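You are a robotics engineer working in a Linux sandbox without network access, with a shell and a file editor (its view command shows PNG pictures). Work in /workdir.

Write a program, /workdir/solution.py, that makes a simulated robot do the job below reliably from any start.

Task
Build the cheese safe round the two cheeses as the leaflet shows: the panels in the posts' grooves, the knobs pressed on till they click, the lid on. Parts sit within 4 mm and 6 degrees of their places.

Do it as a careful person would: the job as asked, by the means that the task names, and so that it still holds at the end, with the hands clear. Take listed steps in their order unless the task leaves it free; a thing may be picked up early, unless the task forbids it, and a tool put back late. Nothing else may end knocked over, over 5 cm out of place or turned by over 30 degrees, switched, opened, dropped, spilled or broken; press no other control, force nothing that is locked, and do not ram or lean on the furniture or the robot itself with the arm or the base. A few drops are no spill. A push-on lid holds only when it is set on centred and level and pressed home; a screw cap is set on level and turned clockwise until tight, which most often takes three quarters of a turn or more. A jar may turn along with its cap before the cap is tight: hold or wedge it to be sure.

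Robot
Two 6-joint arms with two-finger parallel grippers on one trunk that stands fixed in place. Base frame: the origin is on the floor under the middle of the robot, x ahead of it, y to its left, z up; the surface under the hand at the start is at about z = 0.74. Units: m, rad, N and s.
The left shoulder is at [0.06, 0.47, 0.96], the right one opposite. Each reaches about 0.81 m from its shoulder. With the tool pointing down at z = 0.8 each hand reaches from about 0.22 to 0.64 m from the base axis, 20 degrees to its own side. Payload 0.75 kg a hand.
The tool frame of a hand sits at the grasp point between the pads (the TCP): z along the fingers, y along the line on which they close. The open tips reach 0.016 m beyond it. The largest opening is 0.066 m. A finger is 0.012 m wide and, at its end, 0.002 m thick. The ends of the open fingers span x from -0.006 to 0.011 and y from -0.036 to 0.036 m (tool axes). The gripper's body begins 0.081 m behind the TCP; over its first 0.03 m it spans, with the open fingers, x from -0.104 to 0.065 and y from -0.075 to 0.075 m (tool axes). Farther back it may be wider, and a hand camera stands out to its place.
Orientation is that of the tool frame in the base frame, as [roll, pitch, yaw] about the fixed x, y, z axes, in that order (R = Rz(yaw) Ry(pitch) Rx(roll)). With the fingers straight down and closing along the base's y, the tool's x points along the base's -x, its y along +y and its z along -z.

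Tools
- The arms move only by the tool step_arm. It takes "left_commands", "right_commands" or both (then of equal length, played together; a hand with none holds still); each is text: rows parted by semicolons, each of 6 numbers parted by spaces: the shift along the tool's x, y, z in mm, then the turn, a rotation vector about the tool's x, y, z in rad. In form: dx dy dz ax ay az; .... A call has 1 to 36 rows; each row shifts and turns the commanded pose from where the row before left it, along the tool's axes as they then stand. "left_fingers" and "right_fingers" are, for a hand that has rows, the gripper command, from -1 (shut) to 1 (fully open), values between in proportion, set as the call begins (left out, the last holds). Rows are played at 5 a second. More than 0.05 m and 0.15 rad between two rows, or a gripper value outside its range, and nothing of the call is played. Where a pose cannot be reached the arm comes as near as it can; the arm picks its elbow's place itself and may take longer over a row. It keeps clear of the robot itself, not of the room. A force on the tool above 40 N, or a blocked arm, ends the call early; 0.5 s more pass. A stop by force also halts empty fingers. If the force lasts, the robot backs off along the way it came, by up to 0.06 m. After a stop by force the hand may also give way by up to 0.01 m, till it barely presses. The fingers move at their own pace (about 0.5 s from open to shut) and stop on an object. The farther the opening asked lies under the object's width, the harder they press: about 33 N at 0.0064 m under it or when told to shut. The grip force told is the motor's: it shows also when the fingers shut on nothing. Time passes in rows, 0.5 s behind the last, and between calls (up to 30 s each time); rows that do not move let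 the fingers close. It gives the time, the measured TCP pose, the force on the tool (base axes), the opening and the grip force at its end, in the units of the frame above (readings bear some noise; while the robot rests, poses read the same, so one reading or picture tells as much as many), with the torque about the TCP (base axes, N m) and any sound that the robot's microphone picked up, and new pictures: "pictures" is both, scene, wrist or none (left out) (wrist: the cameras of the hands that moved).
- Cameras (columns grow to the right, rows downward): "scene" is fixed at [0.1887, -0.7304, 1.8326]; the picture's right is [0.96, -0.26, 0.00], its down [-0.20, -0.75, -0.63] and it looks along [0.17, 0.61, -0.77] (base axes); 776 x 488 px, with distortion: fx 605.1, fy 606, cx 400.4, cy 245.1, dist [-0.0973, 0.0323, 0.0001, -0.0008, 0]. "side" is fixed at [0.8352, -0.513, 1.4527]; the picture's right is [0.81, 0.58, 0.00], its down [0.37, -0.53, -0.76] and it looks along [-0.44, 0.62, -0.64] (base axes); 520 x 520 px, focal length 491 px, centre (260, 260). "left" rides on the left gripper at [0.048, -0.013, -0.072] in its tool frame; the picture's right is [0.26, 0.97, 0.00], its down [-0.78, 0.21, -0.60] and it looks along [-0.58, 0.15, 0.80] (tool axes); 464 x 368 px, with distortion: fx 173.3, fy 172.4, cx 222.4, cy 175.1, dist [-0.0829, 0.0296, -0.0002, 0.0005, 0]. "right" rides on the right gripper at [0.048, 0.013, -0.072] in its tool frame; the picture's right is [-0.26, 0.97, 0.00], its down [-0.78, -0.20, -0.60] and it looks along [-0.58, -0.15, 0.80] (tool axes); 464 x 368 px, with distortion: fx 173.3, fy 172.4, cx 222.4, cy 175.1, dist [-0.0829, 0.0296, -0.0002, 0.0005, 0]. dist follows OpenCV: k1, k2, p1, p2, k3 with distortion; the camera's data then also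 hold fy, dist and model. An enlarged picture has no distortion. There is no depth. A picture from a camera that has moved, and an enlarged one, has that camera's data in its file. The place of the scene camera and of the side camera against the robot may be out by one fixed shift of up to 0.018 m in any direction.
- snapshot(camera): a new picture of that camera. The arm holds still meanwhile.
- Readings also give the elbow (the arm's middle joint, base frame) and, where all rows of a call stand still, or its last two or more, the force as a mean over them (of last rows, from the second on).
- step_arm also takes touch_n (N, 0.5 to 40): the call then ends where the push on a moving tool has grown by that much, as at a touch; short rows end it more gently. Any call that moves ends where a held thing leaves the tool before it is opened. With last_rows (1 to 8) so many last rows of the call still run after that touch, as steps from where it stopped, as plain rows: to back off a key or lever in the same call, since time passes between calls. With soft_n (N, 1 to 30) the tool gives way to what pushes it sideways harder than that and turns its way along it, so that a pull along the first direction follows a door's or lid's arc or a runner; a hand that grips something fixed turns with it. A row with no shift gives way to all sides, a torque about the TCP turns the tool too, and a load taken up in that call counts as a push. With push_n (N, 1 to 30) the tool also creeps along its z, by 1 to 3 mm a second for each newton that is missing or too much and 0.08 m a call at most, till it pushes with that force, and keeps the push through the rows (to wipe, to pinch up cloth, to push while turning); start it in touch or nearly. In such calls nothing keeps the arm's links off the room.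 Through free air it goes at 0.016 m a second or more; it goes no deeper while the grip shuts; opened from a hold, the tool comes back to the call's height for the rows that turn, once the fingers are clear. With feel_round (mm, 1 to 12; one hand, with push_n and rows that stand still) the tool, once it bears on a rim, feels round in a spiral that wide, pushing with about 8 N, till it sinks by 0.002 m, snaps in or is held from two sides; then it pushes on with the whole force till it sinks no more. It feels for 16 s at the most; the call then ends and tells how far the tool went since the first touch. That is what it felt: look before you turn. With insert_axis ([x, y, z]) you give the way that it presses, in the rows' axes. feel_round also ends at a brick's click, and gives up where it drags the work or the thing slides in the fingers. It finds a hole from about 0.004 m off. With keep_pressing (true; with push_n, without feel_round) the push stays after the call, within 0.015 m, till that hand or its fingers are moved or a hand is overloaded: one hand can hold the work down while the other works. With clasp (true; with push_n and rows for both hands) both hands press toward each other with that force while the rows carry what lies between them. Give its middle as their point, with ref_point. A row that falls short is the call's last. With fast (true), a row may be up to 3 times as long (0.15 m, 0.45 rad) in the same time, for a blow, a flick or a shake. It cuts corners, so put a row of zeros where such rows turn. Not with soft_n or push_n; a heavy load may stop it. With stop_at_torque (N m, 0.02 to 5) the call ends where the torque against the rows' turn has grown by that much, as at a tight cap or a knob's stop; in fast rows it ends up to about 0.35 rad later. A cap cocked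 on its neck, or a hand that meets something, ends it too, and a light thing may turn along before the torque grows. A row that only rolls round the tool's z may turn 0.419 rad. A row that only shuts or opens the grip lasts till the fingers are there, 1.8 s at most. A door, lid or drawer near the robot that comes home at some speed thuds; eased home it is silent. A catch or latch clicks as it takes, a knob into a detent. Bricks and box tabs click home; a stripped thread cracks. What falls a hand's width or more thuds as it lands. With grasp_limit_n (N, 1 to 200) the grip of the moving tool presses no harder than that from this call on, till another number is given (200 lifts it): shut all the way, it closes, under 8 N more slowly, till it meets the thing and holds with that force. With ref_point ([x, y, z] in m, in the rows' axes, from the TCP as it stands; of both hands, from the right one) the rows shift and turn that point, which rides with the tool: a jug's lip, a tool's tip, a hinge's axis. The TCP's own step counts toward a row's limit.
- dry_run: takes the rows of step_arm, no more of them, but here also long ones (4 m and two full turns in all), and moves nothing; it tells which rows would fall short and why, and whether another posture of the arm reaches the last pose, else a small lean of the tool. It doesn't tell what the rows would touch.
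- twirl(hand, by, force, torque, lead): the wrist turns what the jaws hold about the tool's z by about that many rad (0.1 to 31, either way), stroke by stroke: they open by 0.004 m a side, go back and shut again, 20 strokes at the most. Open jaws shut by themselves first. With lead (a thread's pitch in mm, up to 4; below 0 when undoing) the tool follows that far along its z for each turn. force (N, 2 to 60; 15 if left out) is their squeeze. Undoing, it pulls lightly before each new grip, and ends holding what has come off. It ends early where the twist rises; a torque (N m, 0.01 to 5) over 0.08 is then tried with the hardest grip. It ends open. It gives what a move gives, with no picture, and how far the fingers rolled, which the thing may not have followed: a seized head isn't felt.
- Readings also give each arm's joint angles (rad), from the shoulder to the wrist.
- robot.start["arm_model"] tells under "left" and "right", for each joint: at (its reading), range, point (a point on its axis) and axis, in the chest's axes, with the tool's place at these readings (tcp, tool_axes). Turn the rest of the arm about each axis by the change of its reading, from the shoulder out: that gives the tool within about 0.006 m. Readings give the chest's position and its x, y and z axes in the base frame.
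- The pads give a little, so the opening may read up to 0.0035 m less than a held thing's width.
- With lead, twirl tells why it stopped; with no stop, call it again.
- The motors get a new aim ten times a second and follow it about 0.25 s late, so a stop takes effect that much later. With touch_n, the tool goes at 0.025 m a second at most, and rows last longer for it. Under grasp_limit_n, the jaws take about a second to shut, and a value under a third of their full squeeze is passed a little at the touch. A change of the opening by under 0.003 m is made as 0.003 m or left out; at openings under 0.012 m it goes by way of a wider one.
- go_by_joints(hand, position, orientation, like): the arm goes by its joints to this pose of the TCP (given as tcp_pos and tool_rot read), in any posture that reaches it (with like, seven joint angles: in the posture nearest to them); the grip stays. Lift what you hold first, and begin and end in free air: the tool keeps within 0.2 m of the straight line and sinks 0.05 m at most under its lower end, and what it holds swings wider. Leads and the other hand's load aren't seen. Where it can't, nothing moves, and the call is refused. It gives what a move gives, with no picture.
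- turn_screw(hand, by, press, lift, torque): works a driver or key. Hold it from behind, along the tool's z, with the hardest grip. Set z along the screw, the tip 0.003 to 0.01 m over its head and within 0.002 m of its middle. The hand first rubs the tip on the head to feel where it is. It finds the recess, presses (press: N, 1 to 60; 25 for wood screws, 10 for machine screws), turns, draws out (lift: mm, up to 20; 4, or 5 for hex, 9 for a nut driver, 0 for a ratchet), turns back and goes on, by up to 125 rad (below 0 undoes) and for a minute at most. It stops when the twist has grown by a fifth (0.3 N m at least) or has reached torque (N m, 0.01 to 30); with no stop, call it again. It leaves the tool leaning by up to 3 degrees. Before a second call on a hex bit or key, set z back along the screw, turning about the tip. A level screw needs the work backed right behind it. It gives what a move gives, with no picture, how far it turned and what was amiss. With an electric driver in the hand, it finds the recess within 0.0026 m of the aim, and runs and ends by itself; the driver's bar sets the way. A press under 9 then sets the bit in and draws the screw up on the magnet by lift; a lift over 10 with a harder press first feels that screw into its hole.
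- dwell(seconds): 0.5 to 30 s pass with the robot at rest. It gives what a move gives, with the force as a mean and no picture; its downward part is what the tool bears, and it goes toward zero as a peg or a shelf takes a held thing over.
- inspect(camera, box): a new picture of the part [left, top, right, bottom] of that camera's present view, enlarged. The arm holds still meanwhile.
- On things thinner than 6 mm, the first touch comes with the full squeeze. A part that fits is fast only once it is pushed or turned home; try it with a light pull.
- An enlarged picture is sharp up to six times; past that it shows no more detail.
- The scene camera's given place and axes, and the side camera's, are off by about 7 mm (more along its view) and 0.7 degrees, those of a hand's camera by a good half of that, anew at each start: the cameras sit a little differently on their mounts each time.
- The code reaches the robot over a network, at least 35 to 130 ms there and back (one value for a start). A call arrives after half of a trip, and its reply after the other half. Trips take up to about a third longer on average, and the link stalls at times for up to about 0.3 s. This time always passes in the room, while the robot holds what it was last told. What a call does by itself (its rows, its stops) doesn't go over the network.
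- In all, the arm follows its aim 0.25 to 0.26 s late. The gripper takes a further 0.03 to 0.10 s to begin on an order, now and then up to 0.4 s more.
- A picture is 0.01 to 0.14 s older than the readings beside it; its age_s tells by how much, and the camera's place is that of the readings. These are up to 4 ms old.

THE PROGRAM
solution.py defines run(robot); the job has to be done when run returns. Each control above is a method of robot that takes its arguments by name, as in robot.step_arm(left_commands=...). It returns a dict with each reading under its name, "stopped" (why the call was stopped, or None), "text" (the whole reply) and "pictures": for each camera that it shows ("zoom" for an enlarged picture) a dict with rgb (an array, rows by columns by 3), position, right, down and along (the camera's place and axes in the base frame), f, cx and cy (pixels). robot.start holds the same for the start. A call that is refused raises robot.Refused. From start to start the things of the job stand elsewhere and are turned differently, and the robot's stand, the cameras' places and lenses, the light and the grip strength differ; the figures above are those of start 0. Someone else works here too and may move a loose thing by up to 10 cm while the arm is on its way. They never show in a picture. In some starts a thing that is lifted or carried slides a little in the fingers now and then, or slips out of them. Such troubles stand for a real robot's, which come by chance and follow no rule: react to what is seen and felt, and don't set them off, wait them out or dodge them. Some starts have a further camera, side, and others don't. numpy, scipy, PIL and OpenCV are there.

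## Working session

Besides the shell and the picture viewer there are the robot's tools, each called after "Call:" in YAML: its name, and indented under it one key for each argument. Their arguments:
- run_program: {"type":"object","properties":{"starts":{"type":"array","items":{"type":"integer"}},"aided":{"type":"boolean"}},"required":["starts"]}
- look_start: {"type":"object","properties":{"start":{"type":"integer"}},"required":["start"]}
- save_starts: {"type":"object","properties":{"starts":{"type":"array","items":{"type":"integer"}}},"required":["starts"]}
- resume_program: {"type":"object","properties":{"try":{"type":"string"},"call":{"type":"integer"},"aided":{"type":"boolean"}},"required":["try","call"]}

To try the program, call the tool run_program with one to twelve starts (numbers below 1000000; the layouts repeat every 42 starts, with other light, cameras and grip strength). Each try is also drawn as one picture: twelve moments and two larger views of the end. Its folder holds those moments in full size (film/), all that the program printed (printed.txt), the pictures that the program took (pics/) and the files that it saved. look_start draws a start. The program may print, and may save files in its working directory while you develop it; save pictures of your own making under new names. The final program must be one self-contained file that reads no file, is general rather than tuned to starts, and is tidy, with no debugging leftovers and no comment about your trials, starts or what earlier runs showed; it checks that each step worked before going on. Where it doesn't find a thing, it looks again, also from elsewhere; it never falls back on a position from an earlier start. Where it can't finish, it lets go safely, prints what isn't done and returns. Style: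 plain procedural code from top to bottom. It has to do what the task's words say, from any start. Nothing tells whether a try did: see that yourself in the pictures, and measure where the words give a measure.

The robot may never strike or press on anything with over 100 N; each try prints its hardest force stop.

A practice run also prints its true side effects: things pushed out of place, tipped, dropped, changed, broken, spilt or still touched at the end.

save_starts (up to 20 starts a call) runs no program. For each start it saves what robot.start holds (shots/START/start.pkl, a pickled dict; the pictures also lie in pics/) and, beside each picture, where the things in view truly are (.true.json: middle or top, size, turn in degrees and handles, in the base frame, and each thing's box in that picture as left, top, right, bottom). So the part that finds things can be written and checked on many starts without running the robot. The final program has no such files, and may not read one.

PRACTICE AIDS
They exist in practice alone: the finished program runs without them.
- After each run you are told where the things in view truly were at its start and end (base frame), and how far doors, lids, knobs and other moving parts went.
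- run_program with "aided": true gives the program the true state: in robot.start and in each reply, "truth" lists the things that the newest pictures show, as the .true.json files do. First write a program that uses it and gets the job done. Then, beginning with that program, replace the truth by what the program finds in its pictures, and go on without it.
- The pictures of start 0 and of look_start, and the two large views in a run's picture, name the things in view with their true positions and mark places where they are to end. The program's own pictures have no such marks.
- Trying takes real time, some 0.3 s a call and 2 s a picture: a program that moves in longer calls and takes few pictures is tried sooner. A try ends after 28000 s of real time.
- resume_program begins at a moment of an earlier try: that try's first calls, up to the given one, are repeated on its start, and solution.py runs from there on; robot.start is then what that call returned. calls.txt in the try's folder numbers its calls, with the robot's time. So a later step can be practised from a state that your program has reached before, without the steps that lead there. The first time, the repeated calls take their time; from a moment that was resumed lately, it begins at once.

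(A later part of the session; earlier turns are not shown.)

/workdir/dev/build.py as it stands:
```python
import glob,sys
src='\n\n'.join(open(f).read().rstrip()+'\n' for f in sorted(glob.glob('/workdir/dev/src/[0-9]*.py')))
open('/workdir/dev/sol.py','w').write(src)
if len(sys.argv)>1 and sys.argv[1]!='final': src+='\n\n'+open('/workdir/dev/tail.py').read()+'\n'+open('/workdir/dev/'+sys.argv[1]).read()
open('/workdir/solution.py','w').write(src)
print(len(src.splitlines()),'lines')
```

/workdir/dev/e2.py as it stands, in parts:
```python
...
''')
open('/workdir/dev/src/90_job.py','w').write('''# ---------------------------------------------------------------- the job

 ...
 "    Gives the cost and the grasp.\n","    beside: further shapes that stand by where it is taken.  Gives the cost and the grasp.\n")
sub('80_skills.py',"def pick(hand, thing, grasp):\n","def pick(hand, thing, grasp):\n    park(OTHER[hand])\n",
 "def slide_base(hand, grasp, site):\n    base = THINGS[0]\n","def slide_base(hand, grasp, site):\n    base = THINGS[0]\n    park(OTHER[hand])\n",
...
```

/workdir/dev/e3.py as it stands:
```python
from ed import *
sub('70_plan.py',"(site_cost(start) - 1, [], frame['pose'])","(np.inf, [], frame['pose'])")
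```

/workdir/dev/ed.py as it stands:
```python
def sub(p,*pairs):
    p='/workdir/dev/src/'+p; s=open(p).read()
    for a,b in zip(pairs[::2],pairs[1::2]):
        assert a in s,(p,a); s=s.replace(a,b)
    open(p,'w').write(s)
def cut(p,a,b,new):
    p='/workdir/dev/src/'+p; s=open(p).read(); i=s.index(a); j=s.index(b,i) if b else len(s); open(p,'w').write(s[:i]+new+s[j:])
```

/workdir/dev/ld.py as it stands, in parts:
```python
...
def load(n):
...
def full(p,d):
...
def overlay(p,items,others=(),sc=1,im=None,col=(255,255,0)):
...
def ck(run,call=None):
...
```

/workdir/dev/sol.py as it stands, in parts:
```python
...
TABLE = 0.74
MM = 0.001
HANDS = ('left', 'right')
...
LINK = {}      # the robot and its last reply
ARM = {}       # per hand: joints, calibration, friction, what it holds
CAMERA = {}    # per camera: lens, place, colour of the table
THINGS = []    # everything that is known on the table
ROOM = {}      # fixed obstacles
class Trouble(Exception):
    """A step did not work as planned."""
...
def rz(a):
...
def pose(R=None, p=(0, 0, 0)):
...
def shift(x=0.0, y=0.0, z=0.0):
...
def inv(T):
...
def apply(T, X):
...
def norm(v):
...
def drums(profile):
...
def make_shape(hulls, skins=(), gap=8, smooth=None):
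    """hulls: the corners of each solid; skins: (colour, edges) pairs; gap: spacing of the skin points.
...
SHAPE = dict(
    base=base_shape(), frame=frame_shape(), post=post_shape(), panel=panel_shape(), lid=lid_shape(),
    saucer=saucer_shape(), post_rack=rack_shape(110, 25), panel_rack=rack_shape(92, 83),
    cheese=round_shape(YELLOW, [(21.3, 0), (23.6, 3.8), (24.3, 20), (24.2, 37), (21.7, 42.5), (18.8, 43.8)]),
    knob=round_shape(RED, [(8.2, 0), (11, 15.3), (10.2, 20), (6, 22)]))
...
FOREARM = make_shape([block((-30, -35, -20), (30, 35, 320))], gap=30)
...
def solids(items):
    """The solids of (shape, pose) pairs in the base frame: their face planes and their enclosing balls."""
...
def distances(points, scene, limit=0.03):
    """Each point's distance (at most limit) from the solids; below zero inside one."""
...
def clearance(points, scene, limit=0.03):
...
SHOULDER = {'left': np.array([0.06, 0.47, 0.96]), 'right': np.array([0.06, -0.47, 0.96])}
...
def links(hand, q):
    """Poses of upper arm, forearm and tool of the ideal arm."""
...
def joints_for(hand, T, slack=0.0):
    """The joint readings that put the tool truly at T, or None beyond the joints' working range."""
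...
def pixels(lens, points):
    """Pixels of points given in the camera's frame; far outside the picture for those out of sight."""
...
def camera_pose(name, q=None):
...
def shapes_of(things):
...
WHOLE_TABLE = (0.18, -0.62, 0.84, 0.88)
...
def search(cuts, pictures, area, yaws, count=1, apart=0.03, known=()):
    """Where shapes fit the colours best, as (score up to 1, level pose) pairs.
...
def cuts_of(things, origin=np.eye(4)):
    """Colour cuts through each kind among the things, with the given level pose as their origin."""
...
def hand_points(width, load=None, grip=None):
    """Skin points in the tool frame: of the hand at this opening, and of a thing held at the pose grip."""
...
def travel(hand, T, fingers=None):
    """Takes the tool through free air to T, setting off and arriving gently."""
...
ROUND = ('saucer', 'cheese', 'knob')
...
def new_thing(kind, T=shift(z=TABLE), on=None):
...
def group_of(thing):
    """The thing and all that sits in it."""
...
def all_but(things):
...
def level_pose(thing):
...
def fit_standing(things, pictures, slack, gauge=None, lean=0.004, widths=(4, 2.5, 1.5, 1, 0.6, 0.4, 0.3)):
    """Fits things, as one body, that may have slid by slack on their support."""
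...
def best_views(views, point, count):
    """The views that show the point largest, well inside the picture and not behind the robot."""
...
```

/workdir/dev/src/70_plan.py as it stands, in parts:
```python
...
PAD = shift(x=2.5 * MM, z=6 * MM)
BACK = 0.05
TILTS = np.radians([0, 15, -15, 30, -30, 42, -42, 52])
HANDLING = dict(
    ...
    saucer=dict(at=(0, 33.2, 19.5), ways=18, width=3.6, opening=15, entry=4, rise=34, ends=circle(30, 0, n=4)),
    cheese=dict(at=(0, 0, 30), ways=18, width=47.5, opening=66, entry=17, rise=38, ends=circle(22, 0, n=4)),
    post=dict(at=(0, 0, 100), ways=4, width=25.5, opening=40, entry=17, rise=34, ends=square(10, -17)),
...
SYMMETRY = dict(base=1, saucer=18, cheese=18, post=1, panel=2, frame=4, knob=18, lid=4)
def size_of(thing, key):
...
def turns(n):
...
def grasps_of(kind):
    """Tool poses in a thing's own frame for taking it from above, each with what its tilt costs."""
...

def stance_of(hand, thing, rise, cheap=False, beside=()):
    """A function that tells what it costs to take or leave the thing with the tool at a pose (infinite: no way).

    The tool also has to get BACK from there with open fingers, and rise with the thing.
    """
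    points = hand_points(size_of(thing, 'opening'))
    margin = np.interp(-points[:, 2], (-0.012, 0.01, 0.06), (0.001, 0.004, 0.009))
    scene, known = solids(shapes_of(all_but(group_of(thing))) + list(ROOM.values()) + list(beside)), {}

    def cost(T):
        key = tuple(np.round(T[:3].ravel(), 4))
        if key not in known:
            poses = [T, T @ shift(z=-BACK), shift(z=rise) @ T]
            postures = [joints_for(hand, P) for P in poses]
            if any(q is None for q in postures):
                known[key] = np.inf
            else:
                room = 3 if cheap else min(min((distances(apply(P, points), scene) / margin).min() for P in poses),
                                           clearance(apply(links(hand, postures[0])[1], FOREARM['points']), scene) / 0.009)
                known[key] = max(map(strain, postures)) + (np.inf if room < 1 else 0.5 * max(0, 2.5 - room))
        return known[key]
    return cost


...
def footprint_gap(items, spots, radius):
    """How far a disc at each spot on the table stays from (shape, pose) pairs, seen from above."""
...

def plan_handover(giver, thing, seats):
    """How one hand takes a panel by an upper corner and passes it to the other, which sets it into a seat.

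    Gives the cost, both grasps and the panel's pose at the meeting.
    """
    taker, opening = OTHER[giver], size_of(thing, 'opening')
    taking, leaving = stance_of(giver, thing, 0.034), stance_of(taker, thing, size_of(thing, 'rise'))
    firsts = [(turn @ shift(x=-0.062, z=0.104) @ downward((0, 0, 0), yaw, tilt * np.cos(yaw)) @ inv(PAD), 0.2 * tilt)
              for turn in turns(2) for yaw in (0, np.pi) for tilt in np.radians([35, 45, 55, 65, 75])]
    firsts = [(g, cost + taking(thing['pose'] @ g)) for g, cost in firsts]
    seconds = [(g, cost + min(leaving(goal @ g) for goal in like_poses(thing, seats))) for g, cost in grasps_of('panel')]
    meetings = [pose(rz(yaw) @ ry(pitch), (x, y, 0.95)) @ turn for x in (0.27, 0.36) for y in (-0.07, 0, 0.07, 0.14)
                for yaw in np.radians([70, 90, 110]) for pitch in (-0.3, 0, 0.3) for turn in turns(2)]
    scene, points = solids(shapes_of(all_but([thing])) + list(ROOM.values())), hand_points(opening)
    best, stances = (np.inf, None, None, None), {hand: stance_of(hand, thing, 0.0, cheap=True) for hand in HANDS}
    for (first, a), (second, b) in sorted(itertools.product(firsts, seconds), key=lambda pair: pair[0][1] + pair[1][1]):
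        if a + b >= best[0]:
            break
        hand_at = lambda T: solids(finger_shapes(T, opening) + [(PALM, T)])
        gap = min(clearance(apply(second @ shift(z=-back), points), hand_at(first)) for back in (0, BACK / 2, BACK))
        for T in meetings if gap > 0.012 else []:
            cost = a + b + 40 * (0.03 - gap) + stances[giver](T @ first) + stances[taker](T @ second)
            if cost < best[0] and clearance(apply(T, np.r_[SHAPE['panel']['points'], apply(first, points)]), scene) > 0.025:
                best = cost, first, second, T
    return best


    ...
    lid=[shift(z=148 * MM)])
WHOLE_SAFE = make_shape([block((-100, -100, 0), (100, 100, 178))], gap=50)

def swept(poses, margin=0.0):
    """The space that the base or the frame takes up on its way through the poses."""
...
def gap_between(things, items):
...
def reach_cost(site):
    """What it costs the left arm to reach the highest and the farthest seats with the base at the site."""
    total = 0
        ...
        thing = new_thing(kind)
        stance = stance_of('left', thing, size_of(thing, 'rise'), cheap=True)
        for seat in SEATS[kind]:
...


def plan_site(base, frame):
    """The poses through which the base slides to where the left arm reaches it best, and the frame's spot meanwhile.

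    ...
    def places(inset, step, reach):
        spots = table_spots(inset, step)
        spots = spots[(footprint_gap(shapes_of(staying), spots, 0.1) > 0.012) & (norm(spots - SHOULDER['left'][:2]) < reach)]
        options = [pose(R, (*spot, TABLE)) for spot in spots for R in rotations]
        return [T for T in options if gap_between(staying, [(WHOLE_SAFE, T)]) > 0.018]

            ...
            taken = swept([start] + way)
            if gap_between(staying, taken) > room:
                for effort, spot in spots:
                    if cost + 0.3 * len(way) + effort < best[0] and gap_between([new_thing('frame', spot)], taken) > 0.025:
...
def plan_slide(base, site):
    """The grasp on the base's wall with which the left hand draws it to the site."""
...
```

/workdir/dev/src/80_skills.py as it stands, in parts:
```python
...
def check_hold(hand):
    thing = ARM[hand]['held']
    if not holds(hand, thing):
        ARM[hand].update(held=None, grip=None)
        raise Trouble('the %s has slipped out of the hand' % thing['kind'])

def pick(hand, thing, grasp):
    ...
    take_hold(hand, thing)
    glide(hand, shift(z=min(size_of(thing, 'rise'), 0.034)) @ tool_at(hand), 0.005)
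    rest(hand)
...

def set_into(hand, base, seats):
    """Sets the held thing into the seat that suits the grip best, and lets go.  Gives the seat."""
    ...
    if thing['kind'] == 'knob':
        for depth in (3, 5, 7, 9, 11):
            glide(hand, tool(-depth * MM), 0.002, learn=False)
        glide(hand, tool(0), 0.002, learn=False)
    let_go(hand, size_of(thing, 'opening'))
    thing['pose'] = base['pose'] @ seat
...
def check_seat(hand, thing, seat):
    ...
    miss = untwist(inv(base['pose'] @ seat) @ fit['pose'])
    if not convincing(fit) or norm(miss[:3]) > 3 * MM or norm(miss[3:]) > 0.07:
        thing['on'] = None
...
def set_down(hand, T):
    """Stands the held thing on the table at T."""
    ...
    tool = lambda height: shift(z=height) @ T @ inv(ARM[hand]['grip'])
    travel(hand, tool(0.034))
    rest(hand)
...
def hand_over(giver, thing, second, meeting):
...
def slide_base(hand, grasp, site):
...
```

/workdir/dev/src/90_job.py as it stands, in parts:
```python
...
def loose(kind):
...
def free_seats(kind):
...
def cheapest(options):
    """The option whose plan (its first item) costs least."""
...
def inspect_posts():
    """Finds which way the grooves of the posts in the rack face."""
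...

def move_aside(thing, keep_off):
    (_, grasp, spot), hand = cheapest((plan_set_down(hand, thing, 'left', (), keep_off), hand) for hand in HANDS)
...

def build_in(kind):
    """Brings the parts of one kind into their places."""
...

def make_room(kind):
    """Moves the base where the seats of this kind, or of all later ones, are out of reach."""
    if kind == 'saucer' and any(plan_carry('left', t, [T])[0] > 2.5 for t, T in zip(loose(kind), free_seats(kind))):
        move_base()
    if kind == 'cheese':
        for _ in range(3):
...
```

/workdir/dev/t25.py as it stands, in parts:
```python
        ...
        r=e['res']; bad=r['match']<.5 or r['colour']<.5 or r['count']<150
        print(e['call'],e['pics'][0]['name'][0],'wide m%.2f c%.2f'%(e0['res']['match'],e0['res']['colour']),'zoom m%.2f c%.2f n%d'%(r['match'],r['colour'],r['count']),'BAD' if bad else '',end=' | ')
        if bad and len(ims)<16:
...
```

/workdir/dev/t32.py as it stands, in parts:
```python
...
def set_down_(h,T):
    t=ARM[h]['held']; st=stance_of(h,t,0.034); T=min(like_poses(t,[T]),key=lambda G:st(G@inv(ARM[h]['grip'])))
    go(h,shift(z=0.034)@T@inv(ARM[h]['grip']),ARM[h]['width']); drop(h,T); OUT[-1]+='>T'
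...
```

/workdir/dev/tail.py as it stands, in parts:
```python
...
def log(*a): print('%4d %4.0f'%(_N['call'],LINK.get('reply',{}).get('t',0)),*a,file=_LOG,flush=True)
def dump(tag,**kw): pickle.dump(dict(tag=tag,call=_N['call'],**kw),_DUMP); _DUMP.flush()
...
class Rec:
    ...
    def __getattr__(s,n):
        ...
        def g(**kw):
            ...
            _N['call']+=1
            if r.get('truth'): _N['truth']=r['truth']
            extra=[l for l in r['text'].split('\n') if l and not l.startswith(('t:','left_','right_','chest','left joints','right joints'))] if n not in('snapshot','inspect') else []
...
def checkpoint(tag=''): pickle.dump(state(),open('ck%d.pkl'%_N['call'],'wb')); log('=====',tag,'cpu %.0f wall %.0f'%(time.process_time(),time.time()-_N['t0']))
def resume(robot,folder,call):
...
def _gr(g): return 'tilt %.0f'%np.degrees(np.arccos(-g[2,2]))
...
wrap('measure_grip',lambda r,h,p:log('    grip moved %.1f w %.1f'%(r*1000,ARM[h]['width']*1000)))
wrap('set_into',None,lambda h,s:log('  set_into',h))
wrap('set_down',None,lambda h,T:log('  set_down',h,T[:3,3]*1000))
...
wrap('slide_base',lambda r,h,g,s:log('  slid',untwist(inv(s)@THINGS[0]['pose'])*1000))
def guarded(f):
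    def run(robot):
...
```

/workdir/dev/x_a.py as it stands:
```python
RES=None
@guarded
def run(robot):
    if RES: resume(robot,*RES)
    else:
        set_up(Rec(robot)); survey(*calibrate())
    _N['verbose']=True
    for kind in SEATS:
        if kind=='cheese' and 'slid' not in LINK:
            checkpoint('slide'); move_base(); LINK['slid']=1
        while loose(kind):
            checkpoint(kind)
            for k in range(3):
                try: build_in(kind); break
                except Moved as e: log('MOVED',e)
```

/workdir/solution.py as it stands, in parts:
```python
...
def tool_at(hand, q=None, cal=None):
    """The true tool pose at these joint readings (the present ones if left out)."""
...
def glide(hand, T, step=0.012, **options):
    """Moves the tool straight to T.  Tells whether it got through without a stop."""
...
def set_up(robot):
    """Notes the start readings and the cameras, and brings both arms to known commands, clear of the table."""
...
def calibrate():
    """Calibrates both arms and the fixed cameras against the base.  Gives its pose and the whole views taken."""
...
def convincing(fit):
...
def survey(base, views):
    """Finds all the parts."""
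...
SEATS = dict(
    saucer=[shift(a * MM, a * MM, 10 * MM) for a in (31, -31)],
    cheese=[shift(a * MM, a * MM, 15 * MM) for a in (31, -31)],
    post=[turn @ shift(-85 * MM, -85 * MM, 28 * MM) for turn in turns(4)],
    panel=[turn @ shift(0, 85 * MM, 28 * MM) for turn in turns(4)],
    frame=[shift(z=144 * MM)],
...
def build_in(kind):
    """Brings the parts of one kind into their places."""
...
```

```bash
cd /workdir/dev && cat > e4.py <<'E'
from ed import *
cut('70_plan.py','def stance_of','def plan_handover','''def stance_of(hand, thing, rise, among=None):
    """A function that tells what it costs to take or leave the thing with the tool at a pose (infinite: no way).

    The tool also has to get BACK from there with open fingers, and rise with the thing.  It has to keep clear of
    the (shape, pose) pairs among: all other things if left out, nothing at all if empty.
    """
    points = hand_points(size_of(thing, 'opening'))
    margin = np.interp(-points[:, 2], (-0.012, 0.01, 0.06), (0.001, 0.004, 0.009))
    among = shapes_of(all_but(group_of(thing))) if among is None else among
    scene, known = solids(among + list(ROOM.values())), {}

    def cost(T):
        key = tuple(np.round(T[:3].ravel(), 4))
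        if key not in known:
            poses = [T, T @ shift(z=-BACK), shift(z=rise) @ T]
            postures = [joints_for(hand, P) for P in poses]
            room = 0 if any(q is None for q in postures) else 3
            for P in poses if among else []:
                if room >= 1:
                    room = min(room, (distances(apply(P, points), scene) / margin).min())
            if among and room >= 1:
                room = min(room, clearance(apply(links(hand, postures[0])[1], FOREARM['points']), scene) / 0.009)
            known[key] = np.inf if room < 1 else max(map(strain, postures)) + 0.5 * max(0, 2.5 - room)
        return known[key]
    return cost


def like_poses(thing, seats):
    return [seat @ turn for seat in seats for turn in turns(SYMMETRY[thing['kind']])]


def best_grasp(thing, taking, start, leaving=None, seats=()):
    """The cost of the cheapest grasp to take the thing at the pose start and leave it in one of the seats, and that grasp."""
    goals, best = like_poses(thing, seats), (np.inf, None)
    for grasp, cost in grasps_of(thing['kind']):
        if cost < best[0]:
            cost += taking(start @ grasp)
        if cost < best[0] and goals:
            cost += min(leaving(goal @ grasp) for goal in goals)
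        if cost < best[0]:
            best = cost, grasp
    return best


def plan_carry(hand, thing, seats=(), rise=None, among=None):
    leaving = stance_of(hand, thing, rise or size_of(thing, 'rise'), among)
    return best_grasp(thing, stance_of(hand, thing, LIFT, among), thing['pose'], leaving, seats)


def table_spots(inset, step, among, gap):
    """Places at least inset within the ground that the things stood on at first, and gap from the shapes among.

    Gives the places and their distances from those shapes.
    """
    spots = np.array([(x, y, TABLE) for x in np.arange(0.26, 0.74, step) for y in np.arange(-0.4, 0.8, step)])
    spots = spots[(spots[:, :2] @ LINK['ground'][:, :2].T + LINK['ground'][:, 2]).max(1) < -inset]
    room = distances(spots + (0, 0, 6 * MM), solids(among), gap + 0.06)
    return spots[room > gap], room[room > gap]


def plan_set_down(hand, thing, seats=(), among=None, keep_off=(), later=None):
    """A free spot to which a hand takes the thing, so that the left hand can take it on from there to a seat.

    By then the shapes later stand round it.  Gives the cost, the first hand's grasp and the spot.
    """
    among = shapes_of(all_but([thing])) if among is None else among
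    first = stance_of(hand, thing, LIFT, among)
    second, last = (stance_of('left', thing, rise, later or among) for rise in (LIFT, size_of(thing, 'rise')))
    half = np.abs(SHAPE[thing['kind']]['corners'][:, :2]).max()
    spots, room = table_spots(0.6 * half - 0.018, 0.012, among + list(keep_off), half + 0.01)
    stretch = sum(np.maximum(0, np.abs(norm((spots - SHOULDER[h])[:, :2]) - 0.38) - 0.1) ** 2 for h in (hand, 'left'))
    edge = np.maximum(0, (spots[:, :2] @ LINK['ground'][:, :2].T + LINK['ground'][:, 2]).max(1) + half + 0.01)
    liking = 10 * stretch + 8 * np.maximum(0, half + 0.05 - room) + 15 * edge + 0.2 * norm(spots - thing['pose'][:3, 3])
    best, tried = (np.inf, None, None), []
    for k in np.argsort(liking) if best_grasp(thing, first, thing['pose'])[1] is not None else []:
        if len(tried) >= (120 if best[0] > 3 else 12):
            break
        if all(norm(spots[k] - other) > 0.02 for other in tried):
            tried.append(spots[k])
            T = pose(rz(0), spots[k])
            cost, grasp = best_grasp(thing, first, thing['pose'], first, [T])
            cost += 15 * edge[k] + 8 * max(0, half + 0.03 - room[k])
            if cost < best[0]:
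                cost += best_grasp(thing, second, T, last, seats)[0]
            if cost < best[0]:
                best = cost, grasp, T
    return best


''')
sub('70_plan.py',"BACK = 0.05\n","BACK, LIFT = 0.05, 0.034\n","stance_of(giver, thing, 0.034)","stance_of(giver, thing, LIFT)",
 "stance_of(hand, thing, 0.0, cheap=True)","stance_of(hand, thing, 0.0, [])","size_of(thing, 'rise'), cheap=True)","size_of(thing, 'rise'), [])",
 "cheese=dict(at=(0, 0, 30)","cheese=dict(at=(0, 0, 31)",
 "def plan_site(base, frame):","def plan_site(base, frame, keep_off):",
 """        spots = table_spots(inset, step)
        spots = spots[(footprint_gap(shapes_of(staying), spots, 0.1) > 0.012) & (norm(spots - SHOULDER['left'][:2]) < reach)]
        options = [pose(R, (*spot, TABLE)) for spot in spots for R in rotations]
        return [T for T in options if gap_between""","""        options = [pose(R, spot) for spot in table_spots(inset, step, shapes_of(staying) + keep_off, 0.1)[0] for R in rotations]
        return [T for T in options if distance(T) < reach and gap_between""",
 "            if gap_between(staying, taken) > room:\n","            if gap_between(staying, taken) > room:\n")
sub('80_skills.py',"shift(z=min(size_of(thing, 'rise'), 0.034))","shift(z=LIFT)","travel(hand, tool(0.034))","travel(hand, tool(LIFT))",
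 "    thing = ARM[hand]['held']\n    tool = lambda height: shift(z=height) @ T @","    thing = ARM[hand]['held']\n    stance = stance_of(hand, thing, LIFT)\n    T = min(like_poses(thing, [T]), key=lambda T: stance(T @ inv(ARM[hand]['grip'])))\n    tool = lambda height: shift(z=height) @ T @")
cut('90_job.py','def move_aside','def build_in','''def lasting(thing, site):
    """What stands round a thing once the safe is up at the site."""
    return shapes_of([t for t in all_but([thing]) if t['on'] is None and t['kind'] not in ('base', 'frame', 'cheese', 'saucer')]) + [(WHOLE_SAFE, site)]


def passing_place():
    """The room that has to stay free for passing the cheeses from the right hand to the left."""
    among = shapes_of([t for t in THINGS if t['kind'] not in ROUND + ('base', 'frame')])
    far = [t for t in loose('cheese') if plan_carry('left', t, among=among)[0] > 2.5]
    spot = plan_set_down('right', far[0], among=among)[2] if far else None
    return [] if spot is None else [(PASSING_PLACE, spot)]


def move_aside(thing, keep_off, site):
    """Stands a thing where it is out of the way and can be taken again."""
    later = lasting(thing, site) if thing['kind'] == 'knob' else None
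    for hand in HANDS:
        _, grasp, spot = plan_set_down(hand, thing, keep_off=keep_off, later=later)
        if grasp is not None:
            pick(hand, thing, grasp)
            return set_down(hand, spot)
    raise Trouble('the %s cannot be moved aside' % thing['kind'])


def move_base(keep_off):
    """Slides the base towards the left arm, after moving the frame and whatever else is in the way."""
    base, frame = THINGS[0], loose('frame')[0]
    way, spot = plan_site(base, frame, keep_off)
    if not way:
        raise Trouble('there is no site for the base')
    taken = swept([base['pose']] + way, 0.004)
    for part, space in ((frame, [(SHAPE['frame'], spot)]), (base, taken)):
        for thing in [t for kind in ROUND for t in loose(kind) if gap_between([t], space) < 0.012]:
            move_aside(thing, keep_off + taken + [(SHAPE['frame'], spot)], way[-1])
        if part is frame and spot is not frame['pose']:
            grasp = plan_carry('left', frame, [spot], LIFT)[1]
            if grasp is None:
                raise Trouble('the frame cannot be moved aside')
            pick('left', frame, grasp)
            set_down('left', spot)
    for site in way:
        slide_base('left', plan_slide(base, site), site)


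def make_room(kind):
    """Moves the base where the seats for the saucers, or after them those for all other parts, are out of reach."""
    base = THINGS[0]
    if kind == 'saucer' and any(plan_carry('left', t, [T])[0] > 2.5 for t, T in zip(loose(kind), free_seats(kind))):
        move_base(passing_place())
    if kind == 'cheese':
        keep_off = passing_place()
        for _ in range(2):
            if reach_cost(base['pose']) > 4 or base['pose'][1, 3] < LINK['middle'] + 0.12:
                move_base(keep_off)
        for knob in loose('knob'):
            shut_in = all(plan_carry(hand, knob, among=lasting(knob, base['pose']))[0] > 2.5 for hand in HANDS)
            if (shut_in or gap_between([knob], keep_off) < 0) and min(plan_carry(hand, knob)[0] for hand in HANDS) < np.inf:
                move_aside(knob, keep_off, base['pose'])


def fetch(kind):
    """Gets a part into a hand that can set it into a free seat, if need be by way of the other hand.  Gives the hand."""
    seats = free_seats(kind)
    if kind == 'post':
        inspect_posts()
    (cost, grasp), hand, thing = cheapest((plan_carry(hand, t, seats), hand, t) for hand in HANDS for t in loose(kind))
    if kind == 'panel' and cost > 1.5:
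        (other, first, second, meeting), panel = cheapest((plan_handover('right', t, seats), t) for t in loose(kind))
        if other + 0.7 < cost:
            pick('right', panel, first)
            hand_over('right', panel, second, meeting)
            return 'left'
    elif kind != 'post' and cost > 2.5:
        (other, first, spot), giver, part = cheapest((plan_set_down(giver, t, seats), giver, t) for t in loose(kind) for giver in HANDS)
        if other + 1 < cost:
            pick(giver, part, first)
            set_down(giver, spot)
            hand, thing = 'left', part
            cost, grasp = plan_carry(hand, thing, seats)
    if grasp is None:
        raise Trouble('no way to bring a %s into place' % kind)
    pick(hand, thing, grasp)
    return hand


''')
cut('90_job.py','\n\n\ndef make_room(kind):\n    """Moves the base where the seats of this',None,'\n')
sub('70_plan.py',"WHOLE_SAFE = make","PASSING_PLACE = make_shape(drums([(52, 0), (52, 20)]), gap=50)\nWHOLE_SAFE = make")
sub('../t32.py',"; st=stance_of(h,t,0.034); T","; st=stance_of(h,t,LIFT); T")
E
python e4.py && python build.py final >/dev/null && cat > simall.sh <<'E'
cd /workdir/dev; (OMP_NUM_THREADS=1 timeout 575 python t32.py $1 $(seq 0 2 39) > a.txt 2>&1 &  OMP_NUM_THREADS=1 timeout 575 python t32.py $1 $(seq 1 2 39) > b.txt 2>&1; wait); grep -h 'FAIL\|Error' a.txt b.txt | cut -c1-400; wc -l a.txt b.txt
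E
bash simall.sh;  sort -n a.txt b.txt | cut -c1-330 | head -6
```

```text
20 Lsa17 Lsa17 Lfr0>T FAIL the knob cannot be moved aside 5s
34 Lsa17 Lsa17 Lfr0>T slide0(0.50,0.34) Lkn0>T FAIL no way to bring a cheese into place 16s
1 Lsa17 Lsa17 Lfr0>T Lkn15>T slide0(0.49,0.37) FAIL no way to bring a cheese into place 21s
7 Lsa17 Lsa17 Lfr0>T slide0(0.55,0.18) slide0(0.55,0.37) Lkn15>T Rch15>T Lch15 FAIL no way to bring a cheese into place 13s
9 Lsa17 Lsa17 Lfr0>T slide0(0.52,0.16) slide0(0.52,0.32) Lkn0>T Rch15>T Lch0 Rch15>T Lch0 Lpo0 Lpo0 Lpo0 Lpo15(0.3) Lpa15 Rpa55>H15 Rpa55>H15 FAIL no way to bring a panel into place 13s
15 Lsa17 Lsa22 Lfr0>T FAIL the knob cannot be moved aside 5s
17 Lsa17 Lsa22 Lfr0>T Lkn30>T Lkn30>T slide0(0.55,0.35) Rch15>T Lch0 FAIL no way to bring a cheese into place 9s
19 Lsa17>T Lfr0>T FAIL the saucer cannot be moved aside 5s
25 Lsa17 Lsa22(0.2) Lkn0>T Lkn0>T Lfr0>T FAIL the knob cannot be moved aside 7s
29 Lsa22(0.2) Lsa22(0.6) Lfr0>T Lkn0>T slide15(0.52,0.23) Lkn15>T Rch0>T Lch0 Rch0>T Lch0 Lpo0 Lpo0 Lpo15 Lpo15(1.0) Rpa55>H15 Rpa55>H15 Rpa55>H15 FAIL no way to bring a panel into place 16s
  20 a.txt
  20 b.txt
  40 total
0 Lsa17 Lsa17 Lfr0>T Lkn30>T slide0(0.53,0.13) slide0(0.53,0.31) Lkn0>T Lkn15>T Rch0>T Lch0 Rch15>T Lch0 Lpo0 Lpo0 Lpo15 Lpo15(0.2) Rpa55>H15 Rpa55>H15 Rpa55>H15 Lpa30(1.3) Lfr0 Lkn0 Lkn0 Lkn15 Lkn30 Rli30>T Lli0 22s
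1 Lsa17 Lsa17 Lfr0>T Lkn15>T slide0(0.49,0.37) FAIL no way to bring a cheese into place 21s
2 Lsa17 Lsa17 Lfr0>T Lkn15>T slide0(0.52,0.31) Lkn0>T Lkn30>T Rch30>T Lch0 Rch30>T Lch0 Lpo0 Lpo0 Lpo0 Lpo15 Lpa15 Lpa15 Lpa30(0.5) Rpa45>H30(0.5) Lfr0 Lkn0 Lkn0 Lkn0 Lkn15 Rli30>T Lli0 17s
3 Lsa17 Lsa17 Lfr0>T Lkn30>T slide0(0.50,0.29) Lkn0>T Lkn0>T Rch15>T Lch0 Rch15>T Lch0 Lpo0 Lpo0 Lpo0 Lpo15 Rpa55>H15 Rpa55>H15 Rpa55>H15 Lpa30(0.6) Lfr0 Lkn0 Lkn0 Lkn0 Lkn15 Rli15>T Lli0 21s
4 Lsa17 Lsa17 Lfr0>T Lkn30>T slide0(0.53,0.17) slide0(0.53,0.34) Lch15 Rch30>T Lch0 Lpo0 Lpo0 Lpo0 Lpo15(0.3) Rpa55>H15 Rpa55>H15 Rpa55>H15 Lpa30(0.8) Lfr0 Lkn0 Lkn0 Lkn0 Lkn15 Rli30>T Lli0 15s
5 Lsa17 Lsa17 Lfr0>T Lkn0>T slide0(0.47,0.05) slide0(0.47,0.23) Lkn30>T Rch0>T Lch0 Rch0>T Lch0 Lpo0 Lpo0 Lpo0 Lpo15(0.2) Rpa55>H15 Rpa55>H15 Rpa55>H15 Lpa30(0.5) Lfr0 Lkn0 Lkn0 Lkn15 Rkn15>T Lkn15 Rli15>T Lli0 24s
```

```bash
cd /workdir/dev && cat > e5.py <<'E'
from ed import *
sub('80_skills.py','''        for depth in (3, 5, 7, 9, 11):
            glide(hand, tool(-depth * MM), 0.002, learn=False)
        glide(hand, tool(0), 0.002, learn=False)
''','''        press(hand)
''',
'def set_into(','''def press(hand):
    """Presses straight down, harder step by step, till something clicks.  Tells whether it did."""
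    for depth in np.arange(2, 26, 2) * MM:
        start = tool_at(hand) if depth < 3 * MM else start
        through = glide(hand, shift(z=-depth) @ start, 1.0, learn=False)
        clicked = 'click' in LINK['reply']['text']
        if clicked or not through or LINK['reply'][hand + '_contact_force'][2] > 30:
            break
    glide(hand, tool_at(hand), learn=False)
    return clicked


def set_into(''',
"    if not convincing(fit) or norm(miss[:3]) > 3 * MM or norm(miss[3:]) > 0.07:",
"    if not convincing(fit) or norm(miss[:2]) > 3.5 * MM or abs(miss[2]) > 3.5 * MM or norm(miss[3:]) > 0.095:")
sub('../tail.py',"            if r.get('truth')","            if n=='step_arm':\n                for h in HANDS:\n                    if h+'_commands' in kw: _N['last']=(h,r)\n            if r.get('truth')",
"def guarded","def _sent(r,h,aims,*a,**k):\n    rp=LINK['reply']; dump('step',hand=h,q=ARM[h]['q'],aim=ARM[h]['aim'],F=rp[h+'_contact_force'],M=rp[h+'_wrist_torque'],w=ARM[h]['width'],t=rp['t'])\n    if _N.get('press'): log('      step',tool_at(h)[:3,3]*1000,'F',np.array(rp[h+'_contact_force']),np.array(rp[h+'_wrist_torque'])*10)\nwrap('send',_sent)\nwrap('press',lambda r,h,*a:(_N.update(press=0),log('  pressed',r)),lambda *a:_N.update(press=1))\nwrap('hand_over',None,lambda h,t,g,m:log('  hand_over',m[:3,3]*1000,_gr(g)))\nwrap('fetch',None,lambda k:checkpoint(k))\ndef guarded",
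"lambda h,s:log('  set_into',h)","lambda h,*s:(log('  set_into',h),checkpoint('set'))")
open('/workdir/dev/x_a.py','w').write('''RES=None
@guarded
def run(robot):
    if RES: resume(robot,*RES)
    else:
        set_up(Rec(robot)); survey(*calibrate())
    _N['verbose']=True
    for kind in SEATS:
        for k in range(4):
            try:
                if loose(kind): make_room(kind)
                build_in(kind); break
            except Moved as e: log('MOVED',e)
''')
E
python e5.py && python build.py x_a.py && python -c "import ast;ast.parse(open('/workdir/solution.py').read())"
```

```text
1928 lines
```

Call:
run_program:
  starts: [0,2,3,5]
  aided: true

```text
start 0: the program ran to its end; ended at 437 s after 265 calls; force stops 0; side effects: none; picture: runs/014_start0/film.png
truly, at the start (base frame, m): cheese safe base middle [0.492, 0.131, 0.754], turned -85.0 degrees; grooved corner post middle [0.38, 0.468, 0.823], turned -93.0 degrees; grooved corner post middle [0.378, 0.413, 0.823], turned 177.0 degrees; grooved corner post middle [0.375, 0.357, 0.823], turned 177.0 degrees; grooved corner post middle [0.373, 0.301, 0.823], turned -3.0 degrees; gauze panel middle [0.32, -0.134, 0.802], turned -80.0 degrees; gauze panel middle [0.362, -0.127, 0.802], turned -80.0 degrees; gauze panel middle [0.403, -0.12, 0.802], turned -80.0 degrees; gauze panel middle [0.444, -0.113, 0.802], turned -80.0 degrees; small clay saucer middle [0.419, 0.563, 0.75], turned -66.0 degrees; small hard cheese middle [0.398, -0.279, 0.762], turned -89.0 degrees; small clay saucer middle [0.544, 0.625, 0.75], turned -128.0 degrees; small hard cheese middle [0.533, -0.235, 0.762], turned 165.0 degrees; top frame middle [0.546, 0.386, 0.746], turned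 82.0 degrees; green safe lid middle [0.595, -0.102, 0.758], turned -89.0 degrees; red corner knob middle [0.302, 0.061, 0.751], turned -39.0 degrees
truly, at the end (base frame, m): cheese safe base middle [0.492, 0.131, 0.754], turned -85.0 degrees; grooved corner post middle [0.38, 0.468, 0.823], turned -93.0 degrees; grooved corner post middle [0.378, 0.413, 0.823], turned 177.0 degrees; grooved corner post middle [0.375, 0.357, 0.823], turned 177.0 degrees; grooved corner post middle [0.373, 0.301, 0.823], turned -3.0 degrees; gauze panel middle [0.32, -0.134, 0.802], turned -80.0 degrees; gauze panel middle [0.362, -0.127, 0.802], turned -80.0 degrees; gauze panel middle [0.403, -0.12, 0.802], turned -80.0 degrees; gauze panel middle [0.444, -0.113, 0.802], turned -80.0 degrees; small clay saucer middle [0.457, 0.159, 0.76], turned -171.0 degrees; small hard cheese middle [0.398, -0.279, 0.762], turned -89.0 degrees; small clay saucer middle [0.526, 0.102, 0.76], turned -156.0 degrees; small hard cheese middle [0.533, -0.235, 0.762], turned 165.0 degrees; top frame middle [0.518, 0.58, 0.746], turned 95.0 degrees; green safe lid middle [0.595, -0.102, 0.758], turned -89.0 degrees; red corner knob middle [0.302, 0.061, 0.751], turned -39.0 degrees
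EXC Trouble('the knob cannot be moved aside')

start 2: the program ran to its end; ended at 328 s after 156 calls; force stops 0; side effects: none; picture: runs/014_start2/film.png
truly, at the start (base frame, m): cheese safe base middle [0.494, 0.146, 0.754], turned -80.0 degrees; grooved corner post middle [0.332, 0.519, 0.823], turned -84.0 degrees; grooved corner post middle [0.338, 0.463, 0.823], turned -174.0 degrees; grooved corner post middle [0.344, 0.407, 0.823], turned -174.0 degrees; grooved corner post middle [0.35, 0.352, 0.823], turned 6.0 degrees; gauze panel middle [0.332, -0.078, 0.802], turned -90.0 degrees; gauze panel middle [0.374, -0.078, 0.802], turned -90.0 degrees; gauze panel middle [0.416, -0.078, 0.802], turned -90.0 degrees; gauze panel middle [0.458, -0.078, 0.802], turned -90.0 degrees; small clay saucer middle [0.377, 0.639, 0.75], turned -161.0 degrees; small hard cheese middle [0.425, -0.257, 0.762], turned -100.0 degrees; small clay saucer middle [0.502, 0.639, 0.75], turned -176.0 degrees; small hard cheese middle [0.501, -0.3, 0.762], turned -16.0 degrees; top frame middle [0.562, 0.388, 0.746], turned 4.0 degrees; green safe lid middle [0.586, -0.077, 0.758], turned -7.0 degrees; red corner knob middle [0.338, 0.164, 0.751], turned -149.0 degrees
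truly, at the end (base frame, m): cheese safe base middle [0.494, 0.146, 0.754], turned -80.0 degrees; grooved corner post middle [0.332, 0.519, 0.823], turned -84.0 degrees; grooved corner post middle [0.338, 0.463, 0.823], turned -174.0 degrees; grooved corner post middle [0.344, 0.407, 0.823], turned -174.0 degrees; grooved corner post middle [0.35, 0.352, 0.823], turned 6.0 degrees; gauze panel middle [0.332, -0.078, 0.802], turned -90.0 degrees; gauze panel middle [0.374, -0.078, 0.802], turned -90.0 degrees; gauze panel middle [0.416, -0.078, 0.802], turned -90.0 degrees; gauze panel middle [0.458, -0.078, 0.802], turned -90.0 degrees; small clay saucer middle [0.377, 0.639, 0.75], turned -161.0 degrees; small hard cheese middle [0.425, -0.257, 0.762], turned -100.0 degrees; small clay saucer middle [0.502, 0.639, 0.75], turned -176.0 degrees; small hard cheese middle [0.501, -0.3, 0.762], turned -16.0 degrees; top frame middle [0.562, 0.388, 0.746], turned 4.0 degrees; green safe lid middle [0.586, -0.077, 0.758], turned -7.0 degrees; red corner knob middle [0.338, 0.164, 0.751], turned -149.0 degrees
EXC Trouble('not found: knob, knob, knob')

start 3: the program ran to its end; ended at 327 s after 160 calls; force stops 0; side effects: none; picture: runs/014_start3/film.png
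truly, at the start (base frame, m): cheese safe base middle [0.499, 0.095, 0.754], turned -9.0 degrees; grooved corner post middle [0.345, 0.419, 0.823], turned -90.0 degrees; grooved corner post middle [0.345, 0.363, 0.823], turned 180.0 degrees; grooved corner post middle [0.345, 0.307, 0.823], turned 180.0 degrees; grooved corner post middle [0.345, 0.251, 0.823], turned 0.0 degrees; gauze panel middle [0.352, -0.129, 0.802], turned -97.0 degrees; gauze panel middle [0.393, -0.134, 0.802], turned -97.0 degrees; gauze panel middle [0.435, -0.14, 0.802], turned -97.0 degrees; gauze panel middle [0.477, -0.145, 0.802], turned -97.0 degrees; small clay saucer middle [0.347, 0.542, 0.75], turned 150.0 degrees; small hard cheese middle [0.376, -0.412, 0.762], turned 113.0 degrees; small clay saucer middle [0.515, 0.543, 0.75], turned -165.0 degrees; small hard cheese middle [0.478, -0.287, 0.762], turned -99.0 degrees; top frame middle [0.541, 0.362, 0.746], turned -88.0 degrees; green safe lid middle [0.623, -0.242, 0.758], turned -111.0 degrees; red corner knob middle [0.282, 0.272, 0.751], turned 15.0 degrees
truly, at the end (base frame, m): cheese safe base middle [0.499, 0.095, 0.754], turned -9.0 degrees; grooved corner post middle [0.345, 0.419, 0.823], turned -90.0 degrees; grooved corner post middle [0.345, 0.363, 0.823], turned 180.0 degrees; grooved corner post middle [0.345, 0.307, 0.823], turned 180.0 degrees; grooved corner post middle [0.345, 0.251, 0.823], turned 0.0 degrees; gauze panel middle [0.352, -0.129, 0.802], turned -97.0 degrees; gauze panel middle [0.393, -0.134, 0.802], turned -97.0 degrees; gauze panel middle [0.435, -0.14, 0.802], turned -97.0 degrees; gauze panel middle [0.477, -0.145, 0.802], turned -97.0 degrees; small clay saucer middle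 [0.347, 0.542, 0.75], turned 150.0 degrees; small hard cheese middle [0.376, -0.412, 0.762], turned 113.0 degrees; small clay saucer middle [0.515, 0.543, 0.75], turned -165.0 degrees; small hard cheese middle [0.478, -0.287, 0.762], turned -99.0 degrees; top frame middle [0.541, 0.362, 0.746], turned -88.0 degrees; green safe lid middle [0.623, -0.242, 0.758], turned -111.0 degrees; red corner knob middle [0.282, 0.272, 0.751], turned 15.0 degrees
EXC Trouble('not found: knob, knob')

start 5: the program ran to its end; ended at 332 s after 158 calls; force stops 0; side effects: none; picture: runs/014_start5/film.png
truly, at the start (base frame, m): cheese safe base middle [0.44, 0.05, 0.754], turned -90.0 degrees; grooved corner post middle [0.335, 0.382, 0.823], turned -96.0 degrees; grooved corner post middle [0.329, 0.326, 0.823], turned 174.0 degrees; grooved corner post middle [0.323, 0.271, 0.823], turned 174.0 degrees; grooved corner post middle [0.317, 0.215, 0.823], turned -6.0 degrees; gauze panel middle [0.278, -0.166, 0.802], turned -90.0 degrees; gauze panel middle [0.32, -0.165, 0.802], turned -90.0 degrees; gauze panel middle [0.362, -0.165, 0.802], turned -90.0 degrees; gauze panel middle [0.404, -0.165, 0.802], turned -90.0 degrees; small clay saucer middle [0.293, 0.484, 0.75], turned -83.0 degrees; small hard cheese middle [0.343, -0.451, 0.762], turned -128.0 degrees; small clay saucer middle [0.455, 0.507, 0.75], turned 29.0 degrees; small hard cheese middle [0.314, -0.328, 0.762], turned 105.0 degrees; top frame middle [0.537, 0.325, 0.746], turned -87.0 degrees; green safe lid middle [0.578, -0.289, 0.758], turned 169.0 degrees; red corner knob middle [0.627, 0.109, 0.751], turned 167.0 degrees
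truly, at the end (base frame, m): cheese safe base middle [0.44, 0.05, 0.754], turned -90.0 degrees; grooved corner post middle [0.335, 0.382, 0.823], turned -96.0 degrees; grooved corner post middle [0.329, 0.326, 0.823], turned 174.0 degrees; grooved corner post middle [0.323, 0.271, 0.823], turned 174.0 degrees; grooved corner post middle [0.317, 0.215, 0.823], turned -6.0 degrees; gauze panel middle [0.278, -0.166, 0.802], turned -90.0 degrees; gauze panel middle [0.32, -0.165, 0.802], turned -90.0 degrees; gauze panel middle [0.362, -0.165, 0.802], turned -90.0 degrees; gauze panel middle [0.404, -0.165, 0.802], turned -90.0 degrees; small clay saucer middle [0.293, 0.484, 0.75], turned -83.0 degrees; small hard cheese middle [0.343, -0.451, 0.762], turned -128.0 degrees; small clay saucer middle [0.455, 0.507, 0.75], turned 29.0 degrees; small hard cheese middle [0.314, -0.328, 0.762], turned 105.0 degrees; top frame middle [0.537, 0.325, 0.746], turned -87.0 degrees; green safe lid middle [0.578, -0.289, 0.758], turned 169.0 degrees; red corner knob middle [0.627, 0.109, 0.751], turned 167.0 degrees
EXC Trouble('not found: knob')
```

```bash
cd /workdir/dev && grep find ../runs/014_start2/log.txt | cut -c1-80 | tail -14; cat > t35.py <<'E'
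from ld import *
run=sys.argv[1]; D=load(run); ck(run)
pics=[full(e['pic'],e['dir']) for e in D if e['tag']=='pic']
for p in pics:
    if p['name'] in HANDS: p['pose']=camera_pose(p['name'],p['q'])
    elif p['name'] in CAMERA: p['pose']=CAMERA[p['name']]['pose']
views=[p for p in pics if p['lens']['dist'] is not None or (p['name']=='side' and p['lens']['f'][0]<520)]
n=int(sys.argv[2]); views=views[-n:]
print([v['id'] for v in views])
THINGS[:]=[t for t in THINGS if t['kind']!='knob']
k=new_thing('knob'); origin=level_pose(k)
ims=[]
for score,place in search(cuts_of([k],origin),views,WHOLE_TABLE,[0],6,0.02,[t for t in THINGS if t['kind']=='saucer']):
    k['pose']=place@shift(z=TABLE); vs=best_views(views,k['pose'][:3,3],5)
    fit=fit_standing([k],vs,4*MM,widths=(4,2.5,1.5,1))
    print('%.2f'%score,place[:2,3],'m%.2f c%.2f n%d'%(fit['match'],fit['colour'],fit['count']),[v['id'] for v in vs])
    for v in vs:
        im=overlay(v,[(SHAPE['knob'],fit['motion']@k['pose'])],shapes_of(THINGS),4); u=(pixels(v['lens'],apply(inv(v['pose']),k['pose'][:3,3][None]+(0,0,.01)))[0]*4).astype(int)
        ims.append(cv2.getRectSubPix(im,(140,140),(float(u[0]),float(u[1]))))
cv2.imwrite('m1.png',np.vstack([np.hstack(ims[i:i+5]) for i in range(0,25,5)]))
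E
python t35.py 014_start2 9
```

```text
 122  238 find saucer 0.31 [370.9 647.5 739.5] -0.0
 122  238 find cheese 0.68 [ 513.9 -288.4  740.3] -0.0
 122  238 find cheese 0.60 [ 437.6 -247.1  740. ] 0.0
 122  238 find knob 0.00 [  0.   0. 740.] 0.0
 122  238 find knob 0.00 [  0.   0. 740.] 0.0
 122  238 find knob 0.00 [  0.   0. 740.] 0.0
 122  238 find knob 0.00 [  0.   0. 740.] 0.0
 139  286 find knob 0.76 [646.1 208.8 739.9] -0.0
 139  286 find knob 0.00 [  0.   0. 740.] 0.0
 139  286 find knob 0.00 [  0.   0. 740.] 0.0
 139  286 find knob 0.00 [  0.   0. 740.] 0.0
 156  328 find knob 0.00 [  0.   0. 740.] 0.0
 156  328 find knob 0.00 [  0.   0. 740.] 0.0
 156  328 find knob 0.00 [  0.   0. 740.] 0.0
[139, 141, 143, 145, 147, 150, 152, 154, 156]
0.84 [0.65 0.21] m0.88 c1.00 n24 [143, 147, 145, 139, 156]
0.81 [0.34 0.17] m0.00 c0.00 n0 [152, 154, 139, 156, 147]
0.80 [0.3  0.22] m0.00 c0.00 n0 [152, 154, 139, 156, 147]
0.56 [0.33 0.07] m0.00 c0.00 n0 [152, 154, 147, 139, 156]
0.21 [0.4  0.64] m0.00 c0.00 n0 [139, 156, 145, 143, 141]
0.21 [0.41 0.21] m0.00 c0.00 n0 [154, 145, 147, 139, 156]
```

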